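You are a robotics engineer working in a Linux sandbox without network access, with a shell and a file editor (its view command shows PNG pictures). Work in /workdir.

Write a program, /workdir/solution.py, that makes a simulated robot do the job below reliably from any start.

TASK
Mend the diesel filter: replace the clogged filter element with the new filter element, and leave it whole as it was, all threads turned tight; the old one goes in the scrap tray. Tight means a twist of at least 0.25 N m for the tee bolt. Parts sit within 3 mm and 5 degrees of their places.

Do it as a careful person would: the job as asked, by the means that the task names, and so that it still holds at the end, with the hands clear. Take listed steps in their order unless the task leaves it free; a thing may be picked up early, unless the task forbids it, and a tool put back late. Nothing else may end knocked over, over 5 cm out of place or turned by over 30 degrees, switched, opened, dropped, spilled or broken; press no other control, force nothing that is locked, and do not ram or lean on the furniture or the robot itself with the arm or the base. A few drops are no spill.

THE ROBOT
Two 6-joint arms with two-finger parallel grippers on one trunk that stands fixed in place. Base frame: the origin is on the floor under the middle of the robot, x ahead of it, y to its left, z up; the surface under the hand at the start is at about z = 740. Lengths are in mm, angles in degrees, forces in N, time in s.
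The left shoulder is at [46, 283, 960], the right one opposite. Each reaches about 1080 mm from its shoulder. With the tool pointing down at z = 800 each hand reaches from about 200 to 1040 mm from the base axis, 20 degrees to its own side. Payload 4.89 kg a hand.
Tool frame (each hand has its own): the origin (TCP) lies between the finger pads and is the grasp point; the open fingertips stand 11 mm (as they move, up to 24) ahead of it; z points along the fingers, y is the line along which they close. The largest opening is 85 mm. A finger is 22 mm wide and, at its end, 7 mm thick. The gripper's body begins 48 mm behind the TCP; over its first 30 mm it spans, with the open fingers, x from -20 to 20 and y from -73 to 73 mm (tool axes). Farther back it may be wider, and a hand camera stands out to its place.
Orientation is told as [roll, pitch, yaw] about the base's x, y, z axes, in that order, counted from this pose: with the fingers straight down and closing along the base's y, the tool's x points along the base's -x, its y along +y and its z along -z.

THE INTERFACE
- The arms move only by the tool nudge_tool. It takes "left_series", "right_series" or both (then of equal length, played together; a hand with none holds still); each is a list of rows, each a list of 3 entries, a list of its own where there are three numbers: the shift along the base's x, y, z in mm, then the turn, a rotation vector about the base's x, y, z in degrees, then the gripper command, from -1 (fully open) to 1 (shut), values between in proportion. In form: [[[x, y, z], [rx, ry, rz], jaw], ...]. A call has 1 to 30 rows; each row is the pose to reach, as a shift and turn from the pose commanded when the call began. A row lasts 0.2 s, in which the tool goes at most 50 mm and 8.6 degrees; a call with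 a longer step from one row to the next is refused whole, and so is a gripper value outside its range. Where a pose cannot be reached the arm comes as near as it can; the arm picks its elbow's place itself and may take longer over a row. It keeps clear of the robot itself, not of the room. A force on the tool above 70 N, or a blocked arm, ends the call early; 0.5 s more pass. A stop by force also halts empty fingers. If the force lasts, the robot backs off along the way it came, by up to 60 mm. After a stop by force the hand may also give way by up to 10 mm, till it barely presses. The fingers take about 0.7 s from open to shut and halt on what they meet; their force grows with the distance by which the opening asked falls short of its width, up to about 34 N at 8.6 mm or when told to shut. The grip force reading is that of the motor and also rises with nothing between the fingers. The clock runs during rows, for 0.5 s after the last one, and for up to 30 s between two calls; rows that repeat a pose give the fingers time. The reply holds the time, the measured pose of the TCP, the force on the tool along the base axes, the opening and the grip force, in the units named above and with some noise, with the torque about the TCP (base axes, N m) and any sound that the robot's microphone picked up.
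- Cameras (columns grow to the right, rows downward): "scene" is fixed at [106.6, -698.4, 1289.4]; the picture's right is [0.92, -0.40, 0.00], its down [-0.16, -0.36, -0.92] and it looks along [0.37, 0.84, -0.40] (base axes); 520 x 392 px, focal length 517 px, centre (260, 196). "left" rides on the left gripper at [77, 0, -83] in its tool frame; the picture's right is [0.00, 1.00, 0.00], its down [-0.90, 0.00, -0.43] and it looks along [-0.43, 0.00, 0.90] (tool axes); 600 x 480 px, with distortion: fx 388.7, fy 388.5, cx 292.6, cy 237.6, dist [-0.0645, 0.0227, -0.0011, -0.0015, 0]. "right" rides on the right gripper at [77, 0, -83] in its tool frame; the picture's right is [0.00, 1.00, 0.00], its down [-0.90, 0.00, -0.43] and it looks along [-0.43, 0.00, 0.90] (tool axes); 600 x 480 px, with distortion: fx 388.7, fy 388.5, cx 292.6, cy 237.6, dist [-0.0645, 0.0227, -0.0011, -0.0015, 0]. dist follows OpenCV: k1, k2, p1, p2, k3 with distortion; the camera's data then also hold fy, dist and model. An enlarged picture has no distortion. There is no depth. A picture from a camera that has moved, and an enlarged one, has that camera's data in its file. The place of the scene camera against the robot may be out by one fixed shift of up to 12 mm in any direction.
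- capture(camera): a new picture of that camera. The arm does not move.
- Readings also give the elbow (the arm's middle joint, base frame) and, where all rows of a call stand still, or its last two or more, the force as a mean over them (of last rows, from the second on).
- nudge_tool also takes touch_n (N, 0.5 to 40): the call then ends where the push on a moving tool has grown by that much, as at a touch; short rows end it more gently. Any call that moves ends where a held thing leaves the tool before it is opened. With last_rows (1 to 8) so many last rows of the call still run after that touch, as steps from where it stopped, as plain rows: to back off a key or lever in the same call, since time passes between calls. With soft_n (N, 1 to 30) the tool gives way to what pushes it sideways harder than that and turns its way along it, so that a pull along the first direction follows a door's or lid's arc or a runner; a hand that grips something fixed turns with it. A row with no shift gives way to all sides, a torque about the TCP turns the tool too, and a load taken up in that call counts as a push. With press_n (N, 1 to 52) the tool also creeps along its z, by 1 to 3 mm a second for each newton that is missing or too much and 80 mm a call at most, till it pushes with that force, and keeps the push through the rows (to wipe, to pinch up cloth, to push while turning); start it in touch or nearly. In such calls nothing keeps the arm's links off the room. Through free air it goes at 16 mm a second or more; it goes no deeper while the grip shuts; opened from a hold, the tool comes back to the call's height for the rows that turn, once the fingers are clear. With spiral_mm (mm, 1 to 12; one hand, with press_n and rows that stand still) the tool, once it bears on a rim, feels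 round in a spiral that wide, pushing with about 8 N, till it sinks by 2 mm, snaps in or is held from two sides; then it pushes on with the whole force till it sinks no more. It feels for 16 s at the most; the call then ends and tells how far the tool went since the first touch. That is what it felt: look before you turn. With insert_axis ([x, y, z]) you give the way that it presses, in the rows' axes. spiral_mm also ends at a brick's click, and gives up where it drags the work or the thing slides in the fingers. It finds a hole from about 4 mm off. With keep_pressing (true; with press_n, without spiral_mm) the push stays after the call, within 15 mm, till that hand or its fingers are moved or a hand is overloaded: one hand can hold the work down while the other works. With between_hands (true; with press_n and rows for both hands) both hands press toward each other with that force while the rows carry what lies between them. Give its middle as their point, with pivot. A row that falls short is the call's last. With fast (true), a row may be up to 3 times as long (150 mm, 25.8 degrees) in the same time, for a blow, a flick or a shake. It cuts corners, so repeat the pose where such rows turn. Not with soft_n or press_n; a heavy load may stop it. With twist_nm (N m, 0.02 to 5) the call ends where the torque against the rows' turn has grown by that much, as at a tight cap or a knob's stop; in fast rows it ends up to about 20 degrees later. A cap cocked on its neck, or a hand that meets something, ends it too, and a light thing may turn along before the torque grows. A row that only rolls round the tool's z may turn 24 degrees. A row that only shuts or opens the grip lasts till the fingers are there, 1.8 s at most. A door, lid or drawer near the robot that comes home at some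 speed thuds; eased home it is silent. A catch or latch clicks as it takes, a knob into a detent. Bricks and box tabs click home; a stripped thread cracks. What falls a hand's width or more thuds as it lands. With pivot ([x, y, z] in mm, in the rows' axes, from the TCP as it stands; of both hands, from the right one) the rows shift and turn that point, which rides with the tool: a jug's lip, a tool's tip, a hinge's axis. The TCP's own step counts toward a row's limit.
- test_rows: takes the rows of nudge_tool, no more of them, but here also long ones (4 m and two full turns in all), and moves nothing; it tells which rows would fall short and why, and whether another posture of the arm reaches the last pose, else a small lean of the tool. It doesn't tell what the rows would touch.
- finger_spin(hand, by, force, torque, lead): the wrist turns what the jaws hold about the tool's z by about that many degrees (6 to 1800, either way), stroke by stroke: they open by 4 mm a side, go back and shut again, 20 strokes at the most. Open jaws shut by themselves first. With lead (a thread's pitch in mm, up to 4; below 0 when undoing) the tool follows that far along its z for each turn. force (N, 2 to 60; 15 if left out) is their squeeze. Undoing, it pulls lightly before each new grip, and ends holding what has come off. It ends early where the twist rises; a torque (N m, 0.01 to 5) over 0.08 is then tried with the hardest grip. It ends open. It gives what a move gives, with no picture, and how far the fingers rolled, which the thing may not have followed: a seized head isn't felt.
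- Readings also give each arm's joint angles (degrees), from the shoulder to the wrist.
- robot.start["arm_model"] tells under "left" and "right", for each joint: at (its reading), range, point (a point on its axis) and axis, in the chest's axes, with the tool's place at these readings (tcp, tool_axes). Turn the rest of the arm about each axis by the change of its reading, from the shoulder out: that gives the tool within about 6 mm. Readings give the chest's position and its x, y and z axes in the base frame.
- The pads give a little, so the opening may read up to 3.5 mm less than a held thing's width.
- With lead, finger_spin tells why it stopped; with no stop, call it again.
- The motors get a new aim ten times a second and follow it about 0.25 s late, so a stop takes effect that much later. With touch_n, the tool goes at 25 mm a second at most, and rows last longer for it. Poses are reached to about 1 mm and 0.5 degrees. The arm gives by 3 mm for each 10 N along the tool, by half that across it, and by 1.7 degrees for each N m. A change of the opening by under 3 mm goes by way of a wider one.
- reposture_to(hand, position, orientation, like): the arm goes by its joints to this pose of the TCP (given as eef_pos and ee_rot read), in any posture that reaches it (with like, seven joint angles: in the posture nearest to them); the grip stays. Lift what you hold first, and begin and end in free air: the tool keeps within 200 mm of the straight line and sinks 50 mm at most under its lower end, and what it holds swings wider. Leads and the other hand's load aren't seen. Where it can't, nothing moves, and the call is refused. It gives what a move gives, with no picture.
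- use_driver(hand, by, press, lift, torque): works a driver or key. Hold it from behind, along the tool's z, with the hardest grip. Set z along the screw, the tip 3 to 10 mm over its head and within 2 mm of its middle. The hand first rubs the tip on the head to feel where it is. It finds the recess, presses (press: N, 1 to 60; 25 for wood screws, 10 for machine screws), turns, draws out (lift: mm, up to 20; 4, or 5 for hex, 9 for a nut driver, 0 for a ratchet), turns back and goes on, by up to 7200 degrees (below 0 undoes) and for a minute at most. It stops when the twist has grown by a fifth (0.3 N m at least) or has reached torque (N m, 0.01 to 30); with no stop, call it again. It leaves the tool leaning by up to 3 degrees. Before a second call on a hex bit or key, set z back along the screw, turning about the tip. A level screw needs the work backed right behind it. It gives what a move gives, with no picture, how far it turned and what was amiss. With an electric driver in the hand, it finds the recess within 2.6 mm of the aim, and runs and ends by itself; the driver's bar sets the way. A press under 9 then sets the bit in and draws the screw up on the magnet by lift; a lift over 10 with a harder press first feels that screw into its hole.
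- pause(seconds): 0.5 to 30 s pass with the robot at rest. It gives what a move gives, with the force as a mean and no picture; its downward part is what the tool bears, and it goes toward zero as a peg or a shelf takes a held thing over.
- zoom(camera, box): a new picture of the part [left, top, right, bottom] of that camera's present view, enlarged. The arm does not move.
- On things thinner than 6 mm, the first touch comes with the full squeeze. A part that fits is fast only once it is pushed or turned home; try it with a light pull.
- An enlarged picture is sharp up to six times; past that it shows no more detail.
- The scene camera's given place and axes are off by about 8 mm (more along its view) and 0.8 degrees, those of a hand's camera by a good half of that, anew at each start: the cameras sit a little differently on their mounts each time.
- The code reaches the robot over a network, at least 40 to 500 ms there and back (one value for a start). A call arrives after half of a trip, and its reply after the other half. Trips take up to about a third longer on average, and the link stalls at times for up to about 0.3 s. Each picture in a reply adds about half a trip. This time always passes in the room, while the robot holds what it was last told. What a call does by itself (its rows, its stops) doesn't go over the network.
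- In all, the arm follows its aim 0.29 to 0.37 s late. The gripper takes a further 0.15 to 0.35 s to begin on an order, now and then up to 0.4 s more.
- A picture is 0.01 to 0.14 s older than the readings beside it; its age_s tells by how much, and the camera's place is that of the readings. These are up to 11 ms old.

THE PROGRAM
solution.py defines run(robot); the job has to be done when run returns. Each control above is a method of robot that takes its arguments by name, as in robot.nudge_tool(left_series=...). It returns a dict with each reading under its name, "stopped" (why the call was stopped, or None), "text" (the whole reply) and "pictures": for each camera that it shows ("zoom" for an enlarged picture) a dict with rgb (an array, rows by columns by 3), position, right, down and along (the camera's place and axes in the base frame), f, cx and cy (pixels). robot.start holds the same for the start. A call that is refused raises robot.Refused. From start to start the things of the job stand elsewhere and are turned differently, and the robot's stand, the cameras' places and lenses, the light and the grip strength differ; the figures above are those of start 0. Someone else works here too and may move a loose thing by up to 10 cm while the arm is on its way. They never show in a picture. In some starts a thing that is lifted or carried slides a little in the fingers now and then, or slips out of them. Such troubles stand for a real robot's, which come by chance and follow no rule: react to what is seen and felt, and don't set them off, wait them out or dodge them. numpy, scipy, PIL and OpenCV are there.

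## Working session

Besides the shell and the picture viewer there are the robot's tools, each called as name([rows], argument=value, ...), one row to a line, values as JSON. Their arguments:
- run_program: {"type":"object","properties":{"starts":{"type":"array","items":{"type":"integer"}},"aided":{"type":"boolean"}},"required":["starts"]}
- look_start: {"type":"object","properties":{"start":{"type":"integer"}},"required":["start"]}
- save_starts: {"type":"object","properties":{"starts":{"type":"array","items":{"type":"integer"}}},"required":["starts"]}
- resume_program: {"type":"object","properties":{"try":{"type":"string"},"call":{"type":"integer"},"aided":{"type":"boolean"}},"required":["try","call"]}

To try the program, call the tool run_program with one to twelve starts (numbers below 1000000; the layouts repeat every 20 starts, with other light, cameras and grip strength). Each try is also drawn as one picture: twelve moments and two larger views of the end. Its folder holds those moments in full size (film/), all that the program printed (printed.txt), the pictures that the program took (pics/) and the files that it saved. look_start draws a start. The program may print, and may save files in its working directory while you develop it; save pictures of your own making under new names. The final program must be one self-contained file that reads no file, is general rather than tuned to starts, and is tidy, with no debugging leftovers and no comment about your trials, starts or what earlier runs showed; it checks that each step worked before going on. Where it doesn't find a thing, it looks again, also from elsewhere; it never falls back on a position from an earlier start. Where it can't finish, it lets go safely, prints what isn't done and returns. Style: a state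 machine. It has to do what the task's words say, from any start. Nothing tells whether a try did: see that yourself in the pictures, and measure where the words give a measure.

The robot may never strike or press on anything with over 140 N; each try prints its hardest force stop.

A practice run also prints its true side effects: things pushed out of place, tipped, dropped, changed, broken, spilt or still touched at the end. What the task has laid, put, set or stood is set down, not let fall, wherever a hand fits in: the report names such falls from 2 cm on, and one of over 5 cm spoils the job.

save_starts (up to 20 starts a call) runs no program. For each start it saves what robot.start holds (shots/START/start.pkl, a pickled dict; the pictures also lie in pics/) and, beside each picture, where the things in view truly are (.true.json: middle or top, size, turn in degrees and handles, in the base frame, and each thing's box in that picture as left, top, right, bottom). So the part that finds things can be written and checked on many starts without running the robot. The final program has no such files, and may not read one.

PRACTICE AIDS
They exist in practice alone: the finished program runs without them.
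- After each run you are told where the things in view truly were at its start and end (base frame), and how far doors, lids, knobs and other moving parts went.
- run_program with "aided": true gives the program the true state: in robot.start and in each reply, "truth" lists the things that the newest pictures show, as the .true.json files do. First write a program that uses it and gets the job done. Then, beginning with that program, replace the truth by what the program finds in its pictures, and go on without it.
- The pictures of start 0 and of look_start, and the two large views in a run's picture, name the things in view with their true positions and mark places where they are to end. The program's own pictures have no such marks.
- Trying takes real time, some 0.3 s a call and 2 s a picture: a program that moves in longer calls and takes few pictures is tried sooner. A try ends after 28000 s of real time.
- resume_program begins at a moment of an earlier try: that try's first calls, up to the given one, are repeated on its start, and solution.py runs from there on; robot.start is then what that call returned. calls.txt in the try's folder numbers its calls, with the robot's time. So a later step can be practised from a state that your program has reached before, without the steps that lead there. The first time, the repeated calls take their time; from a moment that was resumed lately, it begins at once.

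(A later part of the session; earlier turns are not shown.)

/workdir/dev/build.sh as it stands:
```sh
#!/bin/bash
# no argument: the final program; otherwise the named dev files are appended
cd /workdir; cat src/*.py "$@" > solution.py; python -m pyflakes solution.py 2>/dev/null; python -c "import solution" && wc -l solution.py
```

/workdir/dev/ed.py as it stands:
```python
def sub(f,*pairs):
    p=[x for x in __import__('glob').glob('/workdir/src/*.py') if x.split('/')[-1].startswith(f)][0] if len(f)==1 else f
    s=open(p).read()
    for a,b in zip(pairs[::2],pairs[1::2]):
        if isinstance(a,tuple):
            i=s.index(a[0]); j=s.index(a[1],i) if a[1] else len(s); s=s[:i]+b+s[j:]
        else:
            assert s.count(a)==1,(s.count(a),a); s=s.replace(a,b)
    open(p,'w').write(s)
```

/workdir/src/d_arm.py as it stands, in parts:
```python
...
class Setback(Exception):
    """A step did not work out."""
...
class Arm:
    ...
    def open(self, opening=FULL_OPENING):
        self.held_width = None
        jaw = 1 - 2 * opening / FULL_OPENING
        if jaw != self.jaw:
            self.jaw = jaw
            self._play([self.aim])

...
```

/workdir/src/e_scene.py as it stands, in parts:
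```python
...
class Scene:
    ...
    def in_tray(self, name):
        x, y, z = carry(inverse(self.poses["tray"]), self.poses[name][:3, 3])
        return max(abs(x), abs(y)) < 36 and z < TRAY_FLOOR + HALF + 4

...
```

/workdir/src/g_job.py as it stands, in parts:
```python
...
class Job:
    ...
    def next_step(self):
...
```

```bash
cd /workdir && cat src/f_hand.py
```

```text
# ---------------------------------------------------------------- handling

# A grip takes a part at a height along its axis, with that point a lead ahead of the TCP. The hand
# may be turned about the axis by any of the spins, and leant from it by any of the leans.
Grip = namedtuple("Grip", "height lead width opening spins leans cost")
Plan = namedtuple("Plan", "grip grasp target")

ROUND, LEANS = range(0, 360, 15), (0, -15, 15, -30, 30, -45, 45, -60, 60, -75, 75, -90, 90)
HEAD_GRIP = Grip(27, 0, 22, 70, (0, 180), (0,), 0)
BAR_GRIP = Grip(27, 0, 54, 70, (90, 270), (0,), 0.5)
SHANK_GRIP = Grip(-30, 25, 8, 40, range(0, 360, 6), (-45, 45, -52, 52), 1)
BOSS_GRIP = Grip(44, 0, 34, 64, ROUND, (0,), 0)
BODY_GRIP = Grip(-4, 0, 75, 85, ROUND, LEANS, 0.6)
ELEMENT_GRIPS = [Grip(height, 0, 54, opening, ROUND, leans, cost)
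                 for height, leans in ((21, LEANS), (0, (-90, 90)), (-21, [180 + lean for lean in LEANS]))
                 for opening, cost in ((85, 0), (66, 0.2))]
GRIPS = {"bolt": (HEAD_GRIP, BAR_GRIP, SHANK_GRIP), "lid": (BOSS_GRIP, BODY_GRIP),
         "clogged element": ELEMENT_GRIPS, "new element": ELEMENT_GRIPS}
MOST_LEAN, MOST_COST = 56.0, 12.0
HOVER = 65.0
SAG = 22.0      # the room left under a carried part, in case it slides down in the fingers


class Hand:
    """The working hand: it looks, and it moves things about in the scene."""

    def __init__(self, robot, side):
        self.robot, self.arm = robot, Arm(robot, side)
        self.scene = None
        self.mount = np.eye(4)          # how the camera really sits, against what it tells
        self.bench_tone = None
        self.grip = None
        self.load = {}                  # the poses of what it holds, in the tool's axes
        self.origins = {}               # where that was taken from
        self.snags = []                 # the tool poses on the way to which it met something

    def look(self):
        view = View(self.robot.capture(camera=self.arm.side)["pictures"][self.arm.side], self.bench_tone)
        view.pose = view.told @ self.mount
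        view.hide_fingers(self.arm.pose, self.arm.opening)
        return view

    def look_from(self, point, lookouts, enough=None):
        """Views from the lookouts round a point that are in reach."""
        views = []
        for x, y, z, yaw, lean in lookouts:
            route = self._route(pointing_down(point + (x, y, z), yaw, (0, lean)))
            if len(views) != enough and self.arm.can_follow(route):
                self.travel(route[-1])
                views.append(self.look())
        return views

    def travel(self, goal):
        for corner in self._route(goal):
            self.arm.go(corner, LOADED if self.load else FREE)

    def _route(self, goal):
        """Up, across and down, no higher than it takes to clear everything."""
        arm = self.arm
        low = min(arm.aim[2, 3], goal[2, 3])
        swept = [points for tool in line(at_height(arm.aim, low), at_height(goal, low), 20)
                 for points in (arm.bulk(tool, arm.opening), *(held.points() - SAG * UP for held in self._held(tool)))]
        clear = low + (self.scene.headroom(np.vstack(swept)) if self.scene else 0)
        return [at_height(pose, max(pose[2, 3], clear)) for pose in (arm.aim, goal)] + [goal]

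    def _held(self, tool, without=()):
        return [Thing(SHAPES[name], tool @ pose) for name, pose in self.load.items() if name not in without]

    def _load_with(self, name, tool):
        """What the hand holds after it has gripped a part. The bolt sinks in the lid as that is lifted."""
        load = {name: inverse(tool) @ self.scene.poses[name]}
        if "bolt" in self.scene.with_riders(name)[1:]:
            bar = (inverse(self.scene.poses["lid"]) @ self.scene.poses["bolt"])[:3, 0]
            load["bolt"] = load["lid"] @ shift(z=HALF) @ turn(z=heading(bar))
        return load

    def _cost(self, tool, opening, without):
        yaw, *lean = bearing_of(tool)
        if not -165 < yaw < 125 or np.hypot(*lean) > MOST_LEAN:
            return np.inf
        risk = self.scene.risk(self.arm.bulk(tool, opening), without)
        risk += 2 * sum(difference(tool, snag) < 20 for snag in self.snags)
        return risk + (np.hypot(*lean) / 60) ** 2 + abs(yaw) / 2000

    def pose_of(self, name):
        return self.arm.aim @ self.load[name] if name in self.load else self.scene.poses[name]

    def _grasps(self, name):
        """Each way to grasp a part, with its cost."""
        if name in self.load:
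            yield 0.0, Plan(self.grip, inverse(self.load[name]), None)
            return
        pose, carried = self.scene.poses[name], self.scene.with_riders(name)
        for grip in GRIPS[name]:
            for spin, lean in product(grip.spins, grip.leans):
                grasp = shift(z=grip.height) @ turn(z=spin) @ turn(y=lean) @ shift(z=grip.lead) @ DOWN
                cost = grip.cost + self._cost(pose @ grasp, grip.opening, carried)
                for rider in carried[1:] if cost < np.inf else ():
                    fingers = carry(pose @ grasp, hand_points(grip.width))
                    gap = Thing(SHAPES[rider], self.scene.poses[rider]).distance(fingers).min()
                    cost += 1 / gap if gap > 2 else np.inf
                yield cost, Plan(grip, grasp, None)

    def plan(self, name, targets):
        """The safest grasp that takes a part to one of the (pose, cost) targets, turned as it suits."""
        pose, carried = self.pose_of(name), self.scene.with_riders(name)
        tickets = count()
        queue = [(cost, next(tickets), plan) for cost, plan in self._grasps(name)]
        heapq.heapify(queue)
        while queue and queue[0][0] < MOST_COST:
            cost, _, plan = heapq.heappop(queue)
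            if plan.target is None:
                for (target, extra), spin in product(targets, ROUND):
                    target = nudged(target, (0, 0, 0, 0, 0, spin))
                    extra += self._cost(target @ plan.grasp, plan.grip.opening, carried) + abs(wrap(spin)) / 200
                    heapq.heappush(queue, (cost + extra, next(tickets), plan._replace(target=target)))
            else:
                pick, put = pose @ plan.grasp, plan.target @ plan.grasp
                if self.arm.can_follow([pick, raised(put, HOVER), put]):
                    return plan
        raise Setback(f"no safe grasp of the {name} was found")

    def pick(self, name, plan):
        """Takes hold of a part, after a look from above and another from between the fingers."""
        scene, arm = self.scene, self.arm
        arm.open(plan.grip.opening)
        self.travel(raised(scene.poses[name] @ plan.grasp, HOVER))
        tool = self._still_there(name) @ plan.grasp
        arm.go(raised(tool, HOVER - 10))
        if arm.feel(tool):
            self.snags.append(tool)
            raise Setback(f"the hand met something on its way to the {name}")
        arm.go(self._still_there(name) @ plan.grasp)
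        if not arm.grip(plan.grip.width):
            arm.open(plan.grip.opening)
            raise Setback(f"the fingers did not get the {name}")
        load = self._load_with(name, arm.pose)
        centring = shift(y=-carry(load[name], plan.grip.height * UP)[1])
        self.grip, self.load = plan.grip, {n: centring @ pose for n, pose in load.items()}
        self.origins = {n: scene.poses.pop(n) for n in load}
        rest = arm.aim
        if arm.feel(raised(rest, 2 * THREAD), TUG):
            arm.go(rest, GENTLE)
            self.release(plan.grip.opening)
            raise Setback(f"something holds the {name} back")

    def _still_there(self, name):
        before, view = self.scene.poses[name], self.look()
        for held in self._held(self.arm.pose):
            view.paint(view.clear, held.points(), 0)
        if not self.scene.confirm(name, [view]) or apart(before, self.scene.poses[name]) > 6:
            raise Setback(f"the {name} is no longer where it was")
        return self.scene.poses[name]

    def put(self, name, plan, depth, into=None):
        """Carries the held part to its target, lowers it by feel over the last depth and lets go."""
        arm = self.arm
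        self.travel(raised(plan.target @ inverse(self.load[name]), depth + SAG))
        self._check_load(name)
        if into:
            self._still_there(into)
        goal = plan.target @ inverse(self.load[name])
        arm.go(raised(goal, depth))
        if not arm.feel(raised(goal, -10)):
            raise Setback(f"nothing bears the {name}")
        if any(apart(plan.target, seat) < 1 for seat in (self.scene.foot, self.scene.socket)):
            self._seat(name, plan.target, goal)
        elif arm.pose[2, 3] > goal[2, 3] + 3:
            arm.feel(raised(goal, -10))
        self.release(plan.grip.opening)

    def _seat(self, name, target, goal):
        """Works a part that has stopped short down into its seat."""
        arm = self.arm
        for _ in range(2):
            if arm.pose[2, 3] > goal[2, 3] + 1.5:
                arm.press_home(7 if name == "bolt" else 4)
        if arm.pose[2, 3] > goal[2, 3] + 3:
            self._check_load(name)
            if (arm.pose @ self.load[name])[2, 3] > target[2, 3] + 3.5:
                raise Setback(f"the {name} does not go down")

    def _check_load(self, name):
        """Sees whether the part has slid along the fingers, and whether it fits much better askew."""
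        tool, held, views = self.arm.pose, self.load[name], [self.look()]
        others = self.scene.things() + self._held(tool, [name])
        spin = 10 * (name == "bolt")

        def best_slide(guesses, spread):
            fits = []
            for guess in guesses:
                x, (fit,) = fit_things(
                    lambda x: [Thing(SHAPES[name], tool @ nudged(guess, [*x[:5], 0]) @ held @ turn(z=x[5]))],
                    (*spread, spin), views, others, (7, 5) + FINE)
                fits.append((fit.support, nudged(guess, x * (1, 0, 1, 1, 1, 0))))
            return max(fits, key=lambda fit: fit[0])

        sags = [shift(z=sag) for sag in range(-7, 29, 7)]
        support, slide = best_slide(sags, (0.2 + spin / 2, 0.2, 8, 0, 0.2))
        _, guess = best_slide([turn(y=lean) @ sag for sag in sags for lean in (-12, -6, 0, 6, 12)], (5, 0.2, 8, 3, 5))
        askew = best_slide([turn(*lean) @ guess for lean in product((-5, 0, 5), repeat=2)], (5, 0.2, 8, 3, 5))
        if askew[0] > support + 0.15:
            support, slide = askew
        if support > LIKELY:
            self.load = {n: slide @ pose for n, pose in self.load.items()}

    def take_stock(self):
        """After a slip, expects the parts back where they came from; but fingers that lose the lid
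        may have shut on the head of its bolt."""
        if self.arm.held_width or not self.load:
            return
        bolt = self.load.get("bolt")
        self.scene.poses.update({name: self.origins[name] for name in self.load})
        self.load = {}
        if bolt is not None and self.arm.holds(HEAD_GRIP.width):
            del self.scene.poses["bolt"]
            self.grip, self.load = HEAD_GRIP, {"bolt": moved_to(bolt, HEAD_GRIP.height * UP)}
            self._check_load("bolt")

    def release(self, opening=FULL_OPENING):
        load, self.load = self.load, {}
        for name, held in load.items():
            self.scene.note(name, self.arm.pose @ held)
        self.arm.open(opening)
        self.arm.go(raised(self.arm.aim, HOVER + 15), LOADED)
```

```bash
cd /workdir && cat src/g_job.py
```

```text
# ---------------------------------------------------------------- the job

BENCH_LEVEL = 740.0
SNUG, TIGHT = 0.2, 0.75     # N m: the twist that tells that the bolt is down, and the one added to it
SEIZED = 2.0                # N m: a bolt that takes more is not forced

# Lookouts are (x, y, z, yaw, lean about y) of the hand, counted from a point on the bench.
OVER_THE_FILTER = ((-20, 0, 380, 0, 0),)
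ROUND_THE_FILTER = ((0, 0, 280, 90, 0), (20, 0, 285, 0, 25), (-60, 0, 255, 0, -20), (0, 0, 265, -90, 0),
                    (0, 0, 300, -165, 0))
OVER_THE_BENCH = ((-110, 220, 390, 0, 0), (-140, 0, 390, 0, 0), (-120, -220, 390, 0, 0))
FARTHER_OUT = ((-110, -420, 400, 0, 0), (60, -150, 400, -120, 0), (60, 150, 400, -160, 0), (-110, 430, 400, 0, 0))
CLOSE_BY = ((0, 0, 230, 60, 0), (0, 0, 230, -60, 0), (0, 0, 230, -150, 0), (-40, 0, 230, 0, 0))


class Job:
    """The state machine. Each state is a method that gives the next one; after a setback the
    bench is surveyed anew, and the job goes on from what is seen there."""

    MOST_SETBACKS = 6

    def __init__(self, robot):
        self.robot = robot
        self.hand = Hand(robot, "left")
        self.arm = self.hand.arm
        self.scene = None
        self.album = []
        self.bolt_home = None
        self.screwed, self.scrapped, self.closed, self.tight = True, False, False, False

    def run(self):
        setbacks = Counter()
        state = self.make_room
        while state:
            print(state.__name__.replace("_", " "))
            try:
                state = state()
            except (Setback, self.robot.Refused) as trouble:
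                print(f"  setback: {trouble}")
                setbacks[state] += 1
                if state == self.withdraw:
                    break
                state = self.withdraw if setbacks[state] > self.MOST_SETBACKS else self.recover
        self.report()

    def next_step(self):
        scene = self.scene
        if self.tight:
            return self.withdraw
        if self.closed:
            return self.tighten_bolt if scene.bolt_in_lid() else self.put_bolt_in
        if self.screwed:
            return self.unscrew_bolt
        if scene.seated("new element") and self.scrapped:
            return self.put_lid_on
        if apart(scene.poses["lid"], scene.foot) < 90 or tilt(scene.poses["lid"]) > 4:
            return self.set_lid_aside
        return self.fit_new_element if self.scrapped else self.scrap_clogged_element

    def report(self):
        aims = {"the clogged element is not in the scrap tray": self.scrapped,
                "the new element is not in the housing": self.scene and self.scene.seated("new element"),
                "the lid is not back on": self.closed,
                "the tee bolt has not been tightened": self.tight}
        left = [text for text, done in aims.items() if not done]
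        print("Not done: " + "; ".join(left) if left else "Done: the filter is mended.")

    # States that look

    def make_room(self):
        """Moves the idle hand out to its own side, above everything."""
        idle = Arm(self.robot, "right")
        idle.go(pointing_down((450, -520, BENCH_LEVEL + 420)))
        return self.find_filter

    def find_filter(self):
        """Looks closely at each blue lump that the scene camera shows, then along the bench."""
        overview = View(self.robot.capture(camera="scene")["pictures"]["scene"])
        spots = lumps([overview], "blue", 36, [BENCH_LEVEL + LID_SEAT], (550, 0), 450)
        for x, y in [*spots[:3, :2], (480, 100), (480, -150), (480, 350)]:
            self.hand.bench_tone = None
            views = self.hand.look_from(np.array([x, y, BENCH_LEVEL]), OVER_THE_FILTER)
            if not views:
                continue
            view = views[0]
            self.hand.bench_tone = view.bench_tone
            for lump in lumps([view], "blue", 36, [BENCH_LEVEL + LID_SEAT], (x, y), 200)[:2]:
                lid = fit_thing(Thing(LID, shift(*lump)), (20, 20, 6, 0, 0, 0), [view])
                if lid.support > 0.45 and self.measure_filter(at_height(lid.thing.pose, BENCH_LEVEL), view):
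                    return self.survey
        raise Setback("the filter is not to be seen")

    def measure_filter(self, foot, first_view):
        """Fits the whole filter and the camera's mount together, to views from all round."""
        views = [first_view] + self.hand.look_from(foot[:3, 3], ROUND_THE_FILTER)
        bar = bar_heading(views, raised(foot, SEATS["bolt"]))

        def model(x):
            for view in views:
                view.pose = view.told @ shift(*x[:3]) @ turn(*x[3:6])
            base = foot @ shift(*x[6:9])
            return [Thing(BOARD, base @ turn(z=x[9])), Thing(LID, raised(base, SEATS["lid"])),
                    Thing(BOLT, raised(base, SEATS["bolt"]) @ turn(z=bar + x[10]))]

        x, fits = fit_things(model, (5, 5, 5, 0.6, 0.6, 0.6, 15, 15, 5, 10, 15), views,
                             [Thing(HOUSING, foot)], COARSE + FINE + (1,))
        if min(fit.support for fit in fits) < 0.5:
            return False
        board, lid, self.bolt_home = (fit.thing.pose for fit in fits)
        self.hand.mount = shift(*x[:3]) @ turn(*x[3:6])
        self.scene = self.hand.scene = Scene(board)
        self.scene.poses = {"lid": lid, "bolt": self.bolt_home, "clogged element": self.scene.seat("clogged element")}
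        self.album = views
        return True

    def survey(self):
        """Finds every loose thing, and maps the rest of the bench."""
        scene = self.scene
        views = self.hand.look_from(scene.foot[:3, 3], OVER_THE_BENCH)
        for name in SHAPES:
            covered = "element" in name and scene.seated(name) and apart(scene.poses["lid"], scene.foot) < 20
            if covered or name == "bolt" and scene.see_bolt_in_lid(views):
                continue
            if not scene.confirm(name, views, SURE) and not self.find(name, views):
                views += self.hand.look_from(scene.foot[:3, 3], FARTHER_OUT)
                if not self.find(name, views):
                    raise Setback(f"the {name} is not to be seen")
        scene.clutter = scene.clutter or [Clutter(self.album + views, scene.foot, scene.things())]
        self.scrapped = self.scrapped and scene.in_tray("clogged element")
        self.closed = self.closed and scene.seated("lid")
        self.screwed = scene.bolt_in_lid() and apart(scene.poses["bolt"], scene.foot) < 4
        return self.next_step()

    def find(self, name, views):
        """Looks closely at each spot where the views suggest the thing."""
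        scene = self.scene
        for hint in scene.search(name, views, scene.foot[:3, 3], 450)[:3]:
            spot = at_height(hint.thing.pose, scene.level)[:3, 3]
            close = self.hand.look_from(spot, CLOSE_BY, enough=2)
            fits = close and scene.search(name, close, spot, 30, [hint.thing.pose])
            if fits and scene.merit(fits[0]) > SURE:
                scene.note(name, fits[0].thing.pose)
                return True
        return False

    def recover(self):
        """Lets things come to rest and gets the hand free of them."""
        if not self.scene:
            return self.find_filter
        self.arm.wait(2)
        self.hand.take_stock()
        if self.hand.load:
            self.stand_aside(next(iter(self.hand.load)))
        elif self.arm.opening > 5:
            self.arm.open(min(self.arm.opening + 40, FULL_OPENING))
        self.lift_hand()
        return self.survey

    def lift_hand(self):
        self.arm.go(at_height(self.arm.aim, max(self.arm.aim[2, 3], BENCH_LEVEL + 280)), LOADED)
        self.arm.open()

    # States that move a part

    def move(self, name, targets, depth, into=None):
        """Takes a part to the best of some targets, and sees that it stands there."""
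        hand, scene = self.hand, self.scene
        plan = hand.plan(name, targets)
        if name not in hand.load:
            hand.pick(name, plan)
        hand.put(name, plan, depth, into)
        views = [hand.look()]
        scene.note(name, plan.target)
        if not (name == "bolt" and scene.bolt_in_lid() or scene.confirm(name, views)):
            raise Setback(f"the {name} did not stay where it was put")
        if name in ("lid", "bolt") and scene.bolt_in_lid():
            self.see_bolt(views)

    def see_bolt(self, views):
        if not self.scene.see_bolt_in_lid(views):
            raise Setback("the bolt is not to be seen in the lid")

    def upright_at(self, name, place, height):
        """The part standing over a place, facing as it does now."""
        return shift(*place[:3, 3]) @ shift(z=height) @ turn(z=heading(self.hand.pose_of(name)[:3, 1]) - 90)

    def restings(self, name, place):
        """The ways to set a part down on a level place, with their costs: on end, or lying as it does."""
        pose, upright = self.hand.pose_of(name), self.upright_at(name, place, HALF)
        targets = [(upright, 0)]
        if "element" in name:
            targets.append((upright @ turn(y=180), 0))
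        if 60 < tilt(pose) < 140:
            lying = turn(z=180 - heading(pose[:3, 2])) @ moved_to(pose, 0)
            lowest = Thing(SHAPES[name], lying).points()[:, 2].min()
            targets.append((moved_to(lying, place[:3, 3] - lowest * UP), 2))
        return targets

    def stand_aside(self, name):
        """Stands a part on a free place; the bolt goes into the socket on the board."""
        if name == "bolt":
            self.move(name, [(self.upright_at(name, self.scene.socket, 0), 0)], 50)
        else:
            self.move(name, self.restings(name, self.scene.free_place(name)), 25)
        if tilt(self.scene.poses[name]) > 20:
            raise Setback(f"the {name} is not upright yet")

    def bring_home(self, name, depth):
        if tilt(self.scene.poses[name]) > 20:
            return self.stand_aside(name)
        self.move(name, [(self.upright_at(name, self.scene.foot, SEATS[name]), 0)], depth)
        if not self.scene.seated(name):
            raise Setback(f"the {name} is not seated")

    def set_lid_aside(self):
        self.stand_aside("lid")
        return self.next_step()

    def scrap_clogged_element(self):
        name = "clogged element"
        self.move(name, self.restings(name, raised(self.scene.poses["tray"], TRAY_FLOOR)), 35, "tray")
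        self.scrapped = self.scene.in_tray(name)
        return self.next_step()

    def fit_new_element(self):
        self.bring_home("new element", 40)
        return self.next_step()

    def put_lid_on(self):
        self.bring_home("lid", 70)
        self.closed = self.scene.seated("lid")
        return self.next_step()

    def put_bolt_in(self):
        if tilt(self.scene.poses["bolt"]) > 20:
            self.stand_aside("bolt")
        else:
            self.move("bolt", [(self.upright_at("bolt", self.scene.seat("bolt"), THREAD), 0)], SHANK)
        return self.next_step()

    # States that turn the bolt

    def grip_head(self, yaw, height):
        """Takes the bolt by its head, across the bar; height is how far the head is off the lid."""
        position = carry(self.scene.seat("bolt"), (HEAD_GRIP.height + height) * UP)
        self.arm.open(HEAD_GRIP.opening)
        if np.linalg.norm(self.arm.aim[:3, 3] - position) > 10:
            self.hand.travel(pointing_down(position + 35 * UP, yaw))
            if self.arm.feel(pointing_down(position, yaw)):
                raise Setback("the hand met something on its way to the bolt")
        else:
            self.arm.roll(yaw, position[2] - self.arm.aim[2, 3])
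            self.arm.go(pointing_down(position, yaw))
        if not self.arm.grip(HEAD_GRIP.width):
            self.arm.open(HEAD_GRIP.opening)
            raise Setback("the fingers did not get the bolt's head")

    def leave_bolt(self):
        self.arm.open(HEAD_GRIP.opening)
        self.arm.go(raised(self.arm.aim, HOVER), LOADED)
        self.see_bolt([self.hand.look()])

    def bolt_state(self, middle_yaw):
        """The hand's yaw nearest to the given one that suits the bar, and how far the head is off the lid."""
        bolt = self.scene.poses["bolt"]
        return middle_yaw + wrap(heading(bolt[:3, 0]) - middle_yaw, 180), bolt[2, 3] - self.bolt_home[2, 3]

    def unscrew_bolt(self):
        """Half turns under a light pull, until the bolt comes up with the hand."""
        yaw, height = self.bolt_state(-60)
        for _ in range(int(3 * THREAD / PITCH)):
            self.grip_head(yaw, min(height, THREAD))
            start = self.arm.pose[2, 3]
            if self.arm.roll(90, 2, first=2.5, twist_nm=SEIZED):
                break
            height, yaw = height + PITCH * (90 - yaw) / 360, -90
            if self.arm.pose[2, 3] > start + 3 and self.arm.pull < 3:
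                self.screwed = False
                self.arm.go(raised(self.arm.aim, -3.6))
                self.leave_bolt()
                return self.next_step()
        self.leave_bolt()
        raise Setback("the bolt does not come free")

    def tighten_bolt(self):
        """Half turns until the twist rises, then a slow turn on to well over the twist asked for."""
        yaw, height = self.bolt_state(40)
        for _ in range(int(3 * THREAD / PITCH)):
            self.grip_head(yaw, max(height, 0))
            if (self.arm.roll(-90, -1.5, 12, twist_nm=SNUG) and
                    self.arm.roll(bearing_of(self.arm.aim)[0] - 80, 0, 3, twist_nm=TIGHT)):
                self.leave_bolt()
                return self.inspect
            end = bearing_of(self.arm.aim)[0]
            height, yaw = height - PITCH * (yaw - end) / 360, 40 + wrap(end - 40, 180)
        self.leave_bolt()
        raise Setback("the bolt does not get tight")

    def inspect(self):
        """Sees from three sides that the twist has come from a bolt that is down on a seated lid."""
        scene = self.scene
        views = self.hand.look_from(scene.foot[:3, 3], ROUND_THE_FILTER[2:])
        lid = fit_thing(Thing(LID, scene.seat("lid")), (3, 3, 3, 3, 3, 0), views, scene.things(["lid"]), (5,) + FINE)
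        scene.poses["lid"] = lid.thing.pose
        self.see_bolt(views)
        self.tight = self.closed = lid.support > SURE and scene.seated("lid") and scene.seated("bolt")
        if not self.tight:
            raise Setback("lid and bolt do not sit as they did")
        return self.survey

    def withdraw(self):
        """Lowers whatever is still held onto what is under it, lets go and lifts the hand clear."""
        if self.hand.load and self.arm.held_width:
            self.arm.feel(at_height(self.arm.aim, BENCH_LEVEL))
        self.arm.open()
        self.lift_hand()
        self.arm.go(pointing_down((*self.arm.aim[:2, 3], BENCH_LEVEL + 400), bearing_of(self.arm.aim)[0]))


def run(robot):
    Job(robot).run()
```

```bash
cd /workdir && python - <<'E'
exec(open('dev/ed.py').read())
sub('g','''        if self.tight:
            return self.withdraw
''','''        if self.tight:
            return self.withdraw if self.scrapped else self.scrap_clogged_element
''','''        self.scrapped = self.scene.in_tray(name)
        return self.next_step()
''','''        self.scrapped = self.scene.in_tray(name)
        if not self.scrapped:
            raise Setback(f"the {name} is not in the tray")
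        return self.next_step()
''')
E
dev/build.sh dev/wrap.py
```

```text
1451 solution.py
```

run_program(starts=[204,300,301,302,303,308,316,317,318,319], aided=true)

```text
start 204: the program ran to its end; ended at 722 s after 283 calls; force stops 0; side effects: none; picture: runs/029_start204/film.png
truly, at the start (base frame, mm): new filter element middle [460.0, -67.0, 776.0], turned -68.0 degrees; filter lid middle [470.0, 140.0, 880.0], turned -90.0 degrees; tee bolt middle [470.0, 140.0, 887.0], turned -90.0 degrees; scrap tray top [320.0, -15.0, 744.0], turned -90.0 degrees; yellow plug middle [448.0, -137.0, 748.0], turned -90.0 degrees; yellow plug middle [448.0, -233.0, 748.0], turned -90.0 degrees; jaw crown middle [525.0, 475.0, 750.0], turned -90.0 degrees; leaflet middle [714.0, 645.0, 873.0], turned -90.0 degrees; leaflet middle [693.0, 185.0, 873.0], turned -86.0 degrees; wiring chart middle [726.0, -350.0, 873.0], turned -90.0 degrees; red plug middle [448.0, -302.0, 748.0], turned -90.0 degrees; yellow lead middle [335.0, -185.0, 743.0]; top nut middle [415.0, 475.0, 750.0], turned -90.0 degrees; scrap tray middle [320.0, -15.0, 752.0], turned -90.0 degrees; red plug middle [448.0, -398.0, 748.0], turned -90.0 degrees; feeder arm middle [309.0, 433.0, 773.0], turned -70.0 degrees
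truly, at the end (base frame, mm): filter lid middle [470.0, 140.0, 880.0], turned -90.0 degrees; tee bolt middle [470.0, 140.0, 887.0], turned -117.0 degrees; clogged filter element middle [320.0, -15.0, 780.0], turned -90.0 degrees; scrap tray top [320.0, -15.0, 744.0], turned -90.0 degrees; scrap tray middle [320.0, -15.0, 752.0], turned -90.0 degrees; yellow plug middle [448.0, -137.0, 748.0], turned -90.0 degrees; yellow lead middle [335.0, -185.0, 743.0]; red plug middle [448.0, -398.0, 748.0], turned -90.0 degrees; yellow plug middle [448.0, -233.0, 748.0], turned -90.0 degrees
  setback: something holds the lid back
Done: the filter is mended.

start 300: the program ran to its end; ended at 559 s after 250 calls; force stops 0; side effects: none; picture: runs/029_start300/film.png
truly, at the start (base frame, mm): new filter element middle [445.0, -117.0, 776.0], turned 174.0 degrees; filter lid middle [470.0, 90.0, 880.0], turned -90.0 degrees; tee bolt middle [470.0, 90.0, 887.0], turned -90.0 degrees; scrap tray top [320.0, -65.0, 744.0], turned -90.0 degrees; leaflet middle [728.0, 96.0, 873.0], turned -90.0 degrees; jaw crown middle [525.0, 425.0, 750.0], turned -90.0 degrees; feeder arm middle [309.0, 383.0, 773.0], turned -70.0 degrees; top nut middle [415.0, 425.0, 750.0], turned -90.0 degrees; yellow plug middle [448.0, -187.0, 748.0], turned -90.0 degrees; yellow plug middle [448.0, -283.0, 748.0], turned -90.0 degrees; drive shaft middle [305.0, 468.0, 802.0], turned -90.0 degrees
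truly, at the end (base frame, mm): filter lid middle [469.0, 90.0, 880.0], turned -90.0 degrees; tee bolt middle [470.0, 90.0, 887.0], turned 66.0 degrees; clogged filter element middle [320.0, -65.0, 780.0], turned -90.0 degrees; scrap tray top [320.0, -65.0, 744.0], turned -90.0 degrees; scrap tray middle [320.0, -65.0, 752.0], turned -90.0 degrees; yellow plug middle [448.0, -187.0, 748.0], turned -90.0 degrees; yellow lead middle [335.0, -235.0, 743.0]; red plug middle [448.0, -448.0, 748.0], turned -90.0 degrees; yellow plug middle [448.0, -283.0, 748.0], turned -90.0 degrees; red plug middle [448.0, -352.0, 748.0], turned -90.0 degrees; wiring chart middle [726.0, -400.0, 873.0], turned -90.0 degrees; red lead middle [335.0, -400.0, 743.0]
Done: the filter is mended.

start 301: the program ran to its end; ended at 575 s after 249 calls; force stops 0; side effects: none; picture: runs/029_start301/film.png
truly, at the start (base frame, mm): new filter element middle [475.0, -100.0, 776.0], turned -171.0 degrees; filter lid middle [470.0, 90.0, 880.0], turned -90.0 degrees; tee bolt middle [470.0, 90.0, 887.0], turned -90.0 degrees; scrap tray top [320.0, -65.0, 744.0], turned -90.0 degrees; leaflet middle [697.0, 120.0, 873.0], turned -87.0 degrees; yellow plug middle [448.0, -187.0, 748.0], turned -90.0 degrees; yellow plug middle [448.0, -283.0, 748.0], turned -90.0 degrees; wiring chart middle [726.0, -400.0, 873.0], turned -90.0 degrees; red plug middle [448.0, -352.0, 748.0], turned -90.0 degrees; yellow lead middle [335.0, -235.0, 743.0]; jaw crown middle [525.0, 425.0, 750.0], turned -90.0 degrees; scrap tray middle [320.0, -65.0, 752.0], turned -90.0 degrees; top nut middle [415.0, 425.0, 750.0], turned -90.0 degrees
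truly, at the end (base frame, mm): filter lid middle [470.0, 89.0, 880.0], turned -90.0 degrees; tee bolt middle [470.0, 90.0, 887.0], turned 70.0 degrees; clogged filter element middle [320.0, -64.0, 780.0], turned -90.0 degrees; scrap tray top [320.0, -65.0, 744.0], turned -90.0 degrees; scrap tray middle [320.0, -65.0, 752.0], turned -90.0 degrees; yellow plug middle [448.0, -187.0, 748.0], turned -90.0 degrees; yellow lead middle [335.0, -235.0, 743.0]; red plug middle [448.0, -448.0, 748.0], turned -90.0 degrees; yellow plug middle [448.0, -283.0, 748.0], turned -90.0 degrees; red plug middle [448.0, -352.0, 748.0], turned -90.0 degrees; red lead middle [335.0, -400.0, 743.0]; wiring chart middle [726.0, -400.0, 873.0], turned -90.0 degrees
Done: the filter is mended.

start 302: the program ran to its end; ended at 615 s after 251 calls; force stops 0; side effects: none; picture: runs/029_start302/film.png
truly, at the start (base frame, mm): new filter element middle [443.0, -74.0, 776.0], turned 107.0 degrees; filter lid middle [470.0, 90.0, 880.0], turned -90.0 degrees; tee bolt middle [470.0, 90.0, 887.0], turned -90.0 degrees; scrap tray top [320.0, -65.0, 744.0], turned -90.0 degrees; yellow plug middle [449.0, -187.0, 748.0], turned -90.0 degrees; leaflet middle [695.0, 134.0, 873.0], turned -82.0 degrees; yellow plug middle [449.0, -283.0, 748.0], turned -90.0 degrees; wiring chart middle [726.0, -400.0, 873.0], turned -90.0 degrees; red plug middle [449.0, -352.0, 748.0], turned -90.0 degrees; scrap tray middle [320.0, -65.0, 752.0], turned -90.0 degrees; yellow lead middle [335.0, -235.0, 743.0]; jaw crown middle [525.0, 425.0, 750.0], turned -90.0 degrees; feeder arm middle [309.0, 383.0, 773.0], turned -70.0 degrees; top nut middle [415.0, 425.0, 750.0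], turned -90.0 degrees
truly, at the end (base frame, mm): filter lid middle [471.0, 91.0, 880.0], turned -90.0 degrees; tee bolt middle [470.0, 90.0, 887.0], turned 62.0 degrees; clogged filter element middle [319.0, -65.0, 780.0], turned -90.0 degrees; scrap tray top [320.0, -65.0, 744.0], turned -90.0 degrees; scrap tray middle [320.0, -65.0, 752.0], turned -90.0 degrees; yellow plug middle [449.0, -187.0, 748.0], turned -90.0 degrees; yellow lead middle [335.0, -235.0, 743.0]; red plug middle [449.0, -448.0, 748.0], turned -90.0 degrees; yellow plug middle [449.0, -283.0, 748.0], turned -90.0 degrees; red plug middle [449.0, -352.0, 748.0], turned -90.0 degrees; wiring chart middle [726.0, -400.0, 873.0], turned -90.0 degrees; red lead middle [336.0, -400.0, 743.0]
Done: the filter is mended.

start 303: the program ran to its end; ended at 588 s after 255 calls; force stops 0; side effects: none; picture: runs/029_start303/film.png
truly, at the start (base frame, mm): new filter element middle [668.0, 41.0, 776.0], turned -158.0 degrees; filter lid middle [570.0, 90.0, 880.0], turned -90.0 degrees; tee bolt middle [570.0, 90.0, 887.0], turned -90.0 degrees; scrap tray top [420.0, -65.0, 744.0], turned -90.0 degrees; feeder arm middle [409.0, 383.0, 773.0], turned -70.0 degrees; drive shaft middle [405.0, 468.0, 802.0], turned -90.0 degrees; scrap tray middle [420.0, -65.0, 752.0], turned -90.0 degrees; top nut middle [515.0, 425.0, 750.0], turned -90.0 degrees; yellow plug middle [548.0, -187.0, 748.0], turned -90.0 degrees
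truly, at the end (base frame, mm): filter lid middle [570.0, 91.0, 880.0], turned -89.0 degrees; tee bolt middle [570.0, 90.0, 887.0], turned 75.0 degrees; clogged filter element middle [420.0, -65.0, 780.0], turned -90.0 degrees; scrap tray top [420.0, -65.0, 744.0], turned -90.0 degrees; scrap tray middle [420.0, -65.0, 752.0], turned -90.0 degrees; yellow plug middle [548.0, -187.0, 748.0], turned -90.0 degrees; yellow lead middle [435.0, -235.0, 743.0]; red plug middle [548.0, -448.0, 748.0], turned -90.0 degrees; red lead middle [435.0, -400.0, 743.0]; yellow plug middle [548.0, -283.0, 748.0], turned -90.0 degrees
Done: the filter is mended.

start 308: the program ran to its end; ended at 619 s after 251 calls; force stops 0; side effects: none; picture: runs/029_start308/film.png
truly, at the start (base frame, mm): new filter element middle [512.0, -43.0, 776.0], turned 173.0 degrees; filter lid middle [520.0, 140.0, 880.0], turned -90.0 degrees; tee bolt middle [520.0, 140.0, 887.0], turned -90.0 degrees; scrap tray top [370.0, -15.0, 744.0], turned -90.0 degrees; leaflet middle [750.0, 121.0, 873.0], turned -90.0 degrees; jaw crown middle [575.0, 475.0, 750.0], turned -90.0 degrees; feeder arm middle [359.0, 433.0, 773.0], turned -70.0 degrees; top nut middle [465.0, 475.0, 750.0], turned -90.0 degrees; drive shaft middle [355.0, 518.0, 802.0], turned -90.0 degrees; yellow plug middle [498.0, -137.0, 748.0], turned -90.0 degrees; yellow plug middle [498.0, -233.0, 748.0], turned -90.0 degrees; red plug middle [498.0, -302.0, 748.0], turned -90.0 degrees
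truly, at the end (base frame, mm): filter lid middle [519.0, 140.0, 880.0], turned -90.0 degrees; tee bolt middle [520.0, 140.0, 887.0], turned 62.0 degrees; clogged filter element middle [369.0, -15.0, 780.0], turned -90.0 degrees; scrap tray top [370.0, -15.0, 744.0], turned -90.0 degrees; scrap tray middle [370.0, -15.0, 752.0], turned -90.0 degrees; yellow plug middle [498.0, -137.0, 748.0], turned -90.0 degrees; yellow lead middle [385.0, -185.0, 743.0]; yellow plug middle [498.0, -233.0, 748.0], turned -90.0 degrees; red plug middle [498.0, -398.0, 748.0], turned -90.0 degrees
Done: the filter is mended.

start 316: the program ran to its end; ended at 588 s after 249 calls; force stops 0; side effects: none; picture: runs/029_start316/film.png
truly, at the start (base frame, mm): new filter element middle [510.0, -70.0, 776.0], turned -15.0 degrees; filter lid middle [520.0, 140.0, 880.0], turned -90.0 degrees; tee bolt middle [520.0, 140.0, 887.0], turned -90.0 degrees; scrap tray top [370.0, -15.0, 744.0], turned -90.0 degrees; yellow plug middle [499.0, -137.0, 748.0], turned -90.0 degrees; yellow plug middle [499.0, -233.0, 748.0], turned -90.0 degrees; yellow lead middle [385.0, -185.0, 743.0]; feeder arm middle [359.0, 433.0, 773.0], turned -70.0 degrees; scrap tray middle [370.0, -15.0, 752.0], turned -90.0 degrees; red plug middle [499.0, -302.0, 748.0], turned -90.0 degrees; drive shaft middle [355.0, 518.0, 802.0], turned -90.0 degrees; leaflet middle [729.0, 179.0, 873.0], turned -83.0 degrees; wiring chart middle [776.0, -350.0, 873.0], turned -90.0 degrees; top nut middle [465.0, 475.0, 750.0], turned -90.0 degrees
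truly, at the end (base frame, mm): filter lid middle [520.0, 140.0, 880.0], turned -90.0 degrees; tee bolt middle [520.0, 140.0, 887.0], turned 64.0 degrees; clogged filter element middle [370.0, -16.0, 780.0], turned -90.0 degrees; scrap tray top [370.0, -15.0, 744.0], turned -90.0 degrees; scrap tray middle [370.0, -15.0, 752.0], turned -90.0 degrees; yellow plug middle [499.0, -137.0, 748.0], turned -90.0 degrees; yellow lead middle [385.0, -185.0, 743.0]; red plug middle [499.0, -398.0, 748.0], turned -90.0 degrees; yellow plug middle [499.0, -233.0, 748.0], turned -90.0 degrees
Done: the filter is mended.

start 317: the program ran to its end; ended at 558 s after 250 calls; force stops 0; side effects: none; picture: runs/029_start317/film.png
truly, at the start (base frame, mm): new filter element middle [557.0, -61.0, 776.0], turned 77.0 degrees; filter lid middle [470.0, 90.0, 880.0], turned -90.0 degrees; tee bolt middle [470.0, 90.0, 887.0], turned -90.0 degrees; jaw crown middle [525.0, 425.0, 750.0], turned -90.0 degrees; leaflet middle [714.0, 92.0, 873.0], turned -91.0 degrees; top nut middle [415.0, 425.0, 750.0], turned -90.0 degrees; leaflet middle [714.0, 595.0, 873.0], turned -90.0 degrees; yellow plug middle [448.0, -187.0, 748.0], turned -90.0 degrees; yellow plug middle [448.0, -283.0, 748.0], turned -90.0 degrees
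truly, at the end (base frame, mm): filter lid middle [470.0, 90.0, 880.0], turned -90.0 degrees; tee bolt middle [470.0, 90.0, 887.0], turned 61.0 degrees; clogged filter element middle [320.0, -65.0, 780.0], turned -90.0 degrees; scrap tray middle [320.0, -65.0, 752.0], turned -90.0 degrees; yellow plug middle [448.0, -187.0, 748.0], turned -90.0 degrees; yellow lead middle [335.0, -235.0, 743.0]; red plug middle [448.0, -448.0, 748.0], turned -90.0 degrees; yellow plug middle [448.0, -283.0, 748.0], turned -90.0 degrees; red plug middle [448.0, -352.0, 748.0], turned -90.0 degrees; red lead middle [335.0, -400.0, 743.0]; wiring chart middle [726.0, -400.0, 873.0], turned -90.0 degrees
Done: the filter is mended.

start 318: the program ran to its end; ended at 679 s after 325 calls; force stops 0; side effects: none; picture: runs/029_start318/film.png
truly, at the start (base frame, mm): new filter element middle [491.0, -77.0, 776.0], turned 58.0 degrees; filter lid middle [470.0, 90.0, 880.0], turned -90.0 degrees; tee bolt middle [470.0, 90.0, 887.0], turned -90.0 degrees; scrap tray top [320.0, -65.0, 744.0], turned -90.0 degrees; feeder arm middle [309.0, 383.0, 773.0], turned -70.0 degrees; drive shaft middle [305.0, 468.0, 802.0], turned -90.0 degrees; yellow plug middle [448.0, -187.0, 748.0], turned -90.0 degrees; top nut middle [415.0, 425.0, 750.0], turned -90.0 degrees; jaw crown middle [525.0, 425.0, 750.0], turned -90.0 degrees; yellow plug middle [448.0, -283.0, 748.0], turned -90.0 degrees
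truly, at the end (base frame, mm): filter lid middle [470.0, 91.0, 880.0], turned -91.0 degrees; tee bolt middle [470.0, 90.0, 887.0], turned -124.0 degrees; clogged filter element middle [321.0, -64.0, 780.0], turned -95.0 degrees; scrap tray top [320.0, -65.0, 744.0], turned -90.0 degrees; scrap tray middle [320.0, -65.0, 752.0], turned -90.0 degrees; yellow plug middle [448.0, -187.0, 748.0], turned -90.0 degrees; yellow lead middle [335.0, -235.0, 743.0]; red plug middle [448.0, -448.0, 748.0], turned -90.0 degrees; yellow plug middle [448.0, -283.0, 748.0], turned -90.0 degrees; red plug middle [448.0, -352.0, 748.0], turned -90.0 degrees; red lead middle [335.0, -400.0, 743.0]; wiring chart middle [726.0, -400.0, 873.0], turned -90.0 degrees
  setback: something holds the lid back
  setback: the part slipped out of the fingers
  setback: the part slipped out of the fingers
Done: the filter is mended.

start 319: the program ran to its end; ended at 615 s after 250 calls; force stops 0; side effects: none; picture: runs/029_start319/film.png
truly, at the start (base frame, mm): new filter element middle [458.0, -90.0, 776.0], turned -8.0 degrees; filter lid middle [470.0, 90.0, 880.0], turned -90.0 degrees; tee bolt middle [470.0, 90.0, 887.0], turned -90.0 degrees; scrap tray top [320.0, -65.0, 744.0], turned -90.0 degrees; leaflet middle [662.0, 78.0, 873.0], turned -87.0 degrees; yellow plug middle [448.0, -187.0, 748.0], turned -90.0 degrees; wiring chart middle [726.0, -400.0, 873.0], turned -90.0 degrees; yellow plug middle [448.0, -283.0, 748.0], turned -90.0 degrees; feeder arm middle [309.0, 383.0, 773.0], turned -70.0 degrees; jaw crown middle [525.0, 425.0, 750.0], turned -90.0 degrees; top nut middle [415.0, 425.0, 750.0], turned -90.0 degrees; drive shaft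 middle [305.0, 468.0, 802.0], turned -90.0 degrees; red plug middle [448.0, -352.0, 748.0], turned -90.0 degrees
truly, at the end (base frame, mm): filter lid middle [471.0, 91.0, 880.0], turned -90.0 degrees; tee bolt middle [470.0, 90.0, 887.0], turned 62.0 degrees; clogged filter element middle [321.0, -65.0, 780.0], turned -90.0 degrees; scrap tray top [320.0, -65.0, 744.0], turned -90.0 degrees; scrap tray middle [320.0, -65.0, 752.0], turned -90.0 degrees; yellow plug middle [448.0, -187.0, 748.0], turned -90.0 degrees; yellow lead middle [335.0, -235.0, 743.0]; red plug middle [448.0, -448.0, 748.0], turned -90.0 degrees; yellow plug middle [448.0, -283.0, 748.0], turned -90.0 degrees; red plug middle [448.0, -352.0, 748.0], turned -90.0 degrees; wiring chart middle [726.0, -400.0, 873.0], turned -90.0 degrees; red lead middle [335.0, -400.0, 743.0]
Done: the filter is mended.
```

```bash
cd /workdir && for r in runs/029_*; do echo "$r: $(grep "twist_nm': 0.75" $r/log.txt | tail -1 | cut -c1-190)"; done; grep -n -B2 -A3 "setback" runs/029_start318/log.txt | cut -c1-220; ls runs/029_start318; cat runs/029_start318/printed.txt | head -30
```

```text
runs/029_start204: 260 679.1 29 {'twist_nm': 0.75} [470.0, 140.0, 943.7] [-0.1, -0.3, 35.5] F [-0.3, -0.2, 0.0] T 0.11 o 22.1 ): the torque grew by the amount  bolt[470, 140, 887]y-117t0
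runs/029_start300: 227 526.3 29 {'twist_nm': 0.75} [469.4, 89.0, 944.4] [0.6, 0.2, 39.7] F [0.1, 1.4, 0.2] T 0.14 o 22.6 ): the torque grew by the amount  bolt[470, 90, 887]y66t0
runs/029_start301: 226 538.8 29 {'twist_nm': 0.75} [469.8, 90.3, 943.3] [-0.3, -0.1, 42.8] F [-0.1, -0.5, 0.0] T 0.13 o 22.0 ): the torque grew by the amount  bolt[470, 90, 887]y70t0
runs/029_start302: 228 576.5 29 {'twist_nm': 0.75} [470.1, 90.1, 943.6] [0.0, 0.0, 34.9] F [0.2, -0.2, -0.3] T -0.13 o 22.1 ): the torque grew by the amount  bolt[470, 90, 887]y62t0
runs/029_start303: 232 551.3 29 {'twist_nm': 0.75} [570.0, 89.7, 944.9] [-0.1, -0.3, -132.3] F [0.3, -0.6, 0.5] T 0.11 o 22.0 ): the torque grew by the amount  bolt[570, 90, 887]y75t0
runs/029_start308: 228 580.4 29 {'twist_nm': 0.75} [520.3, 140.3, 943.8] [-0.1, 0.1, 34.7] F [-0.5, -0.6, -0.6] T 0.12 o 22.1 ): the torque grew by the amount  bolt[520, 140, 887]y62t0
runs/029_start316: 226 550.8 29 {'twist_nm': 0.75} [519.9, 139.9, 942.5] [0.2, 0.2, 37.2] F [0.6, 0.5, -0.5] T 0.22 o 21.8 ): the torque grew by the amount  bolt[520, 140, 887]y64t0
runs/029_start317: 227 524.8 29 {'twist_nm': 0.75} [469.7, 89.6, 944.0] [0.4, 0.5, 34.6] F [0.2, -0.6, -0.2] T 0.02 o 22.0 ): the torque grew by the amount  bolt[470, 90, 887]y61t0
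runs/029_start318: 302 645.8 29 {'twist_nm': 0.75} [470.2, 90.6, 943.8] [-0.3, -0.2, 30.0] F [0.3, -0.5, 0.7] T -0.02 o 22.0 ): the torque grew by the amount  bolt[470, 90, 887]y-124t0
runs/029_start319: 227 576.7 29 {'twist_nm': 0.75} [469.9, 90.1, 946.2] [0.0, 0.0, 35.0] F [0.6, -0.3, -0.2] T -0.02 o 21.8 ): the torque grew by the amount  bolt[470, 90, 887]y62t0
127-109 234.2 1  [470.4, 90.3, 924.2] [-0.1, -0.1, -75.3] F [-0.04, 0.08, 0.12] T 0.0 o 64.3   lid[470, 91, 880]y-91t0 bolt[470, 90, 895]y92t0
128-110 236.5 8  [470.6, 91.5, 1002.4] [-0.1, -0.1, -75.3] F [0.5, -1.1, 0.2] T -0.02 o 64.3   
129:##   setback: something holds the lid back
130-## recover
131-111 pause  
132-112 240.6 1  [470.6, 91.5, 1002.3] [-0.1, -0.1, -75.3] F [0.06, -0.13, 0.03] T -0.03 o 85.2   
--
198-160 329.8 9 {'touch_n': 9.0} [470.8, 89.9, 892.2] [-0.1, 0.0, 0.0] F [-2.9, 0.7, -0.7] T 0.02 o 54.1   clog[471, 90, 871]y-90t0
199-161 331.9 6  [470.6, 88.9, 942.8] [-0.1, -0.2, 0.0] F [-0.5, -0.4, 0.8] T -0.01 o 0.0 : the held thing left the tool;   clog[470, 89, 856]y-91t0
200:##   setback: the part slipped out of the fingers
201-## recover
202-162 pause  
203-163 336.5 7  [471.6, 90.4, 1019.2] [-0.1, -0.2, 0.1] F [-0.4, 0.2, 0.5] T -0.01 o 0.0   
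--
231-181 365.1 9 {'touch_n': 9.0} [470.4, 90.0, 892.5] [0.0, 0.0, 0.1] F [0.3, -0.6, -0.8] T -0.02 o 53.9   clog[470, 90, 872]y-91t0
232-182 367.6 6  [472.4, 90.1, 940.9] [0.0, 0.1, 0.1] F [0.0, -0.7, -0.3] T 0.02 o 0.0 : the held thing left the tool;   clog[470, 90, 856]y-95t0
233:##   setback: the part slipped out of the fingers
234-## recover
235-183 pause  
236-184 372.2 7  [471.7, 90.5, 1020.3] [0.0, 0.1, 0.1] F [0.5, -0.3, -0.1] T -0.02 o 0.0   
calls.txt
film
film.png
log.txt
pics
printed.txt
solution.py
state.pkl
  setback: something holds the lid back
  setback: the part slipped out of the fingers
  setback: the part slipped out of the fingers
Done: the filter is mended.
```

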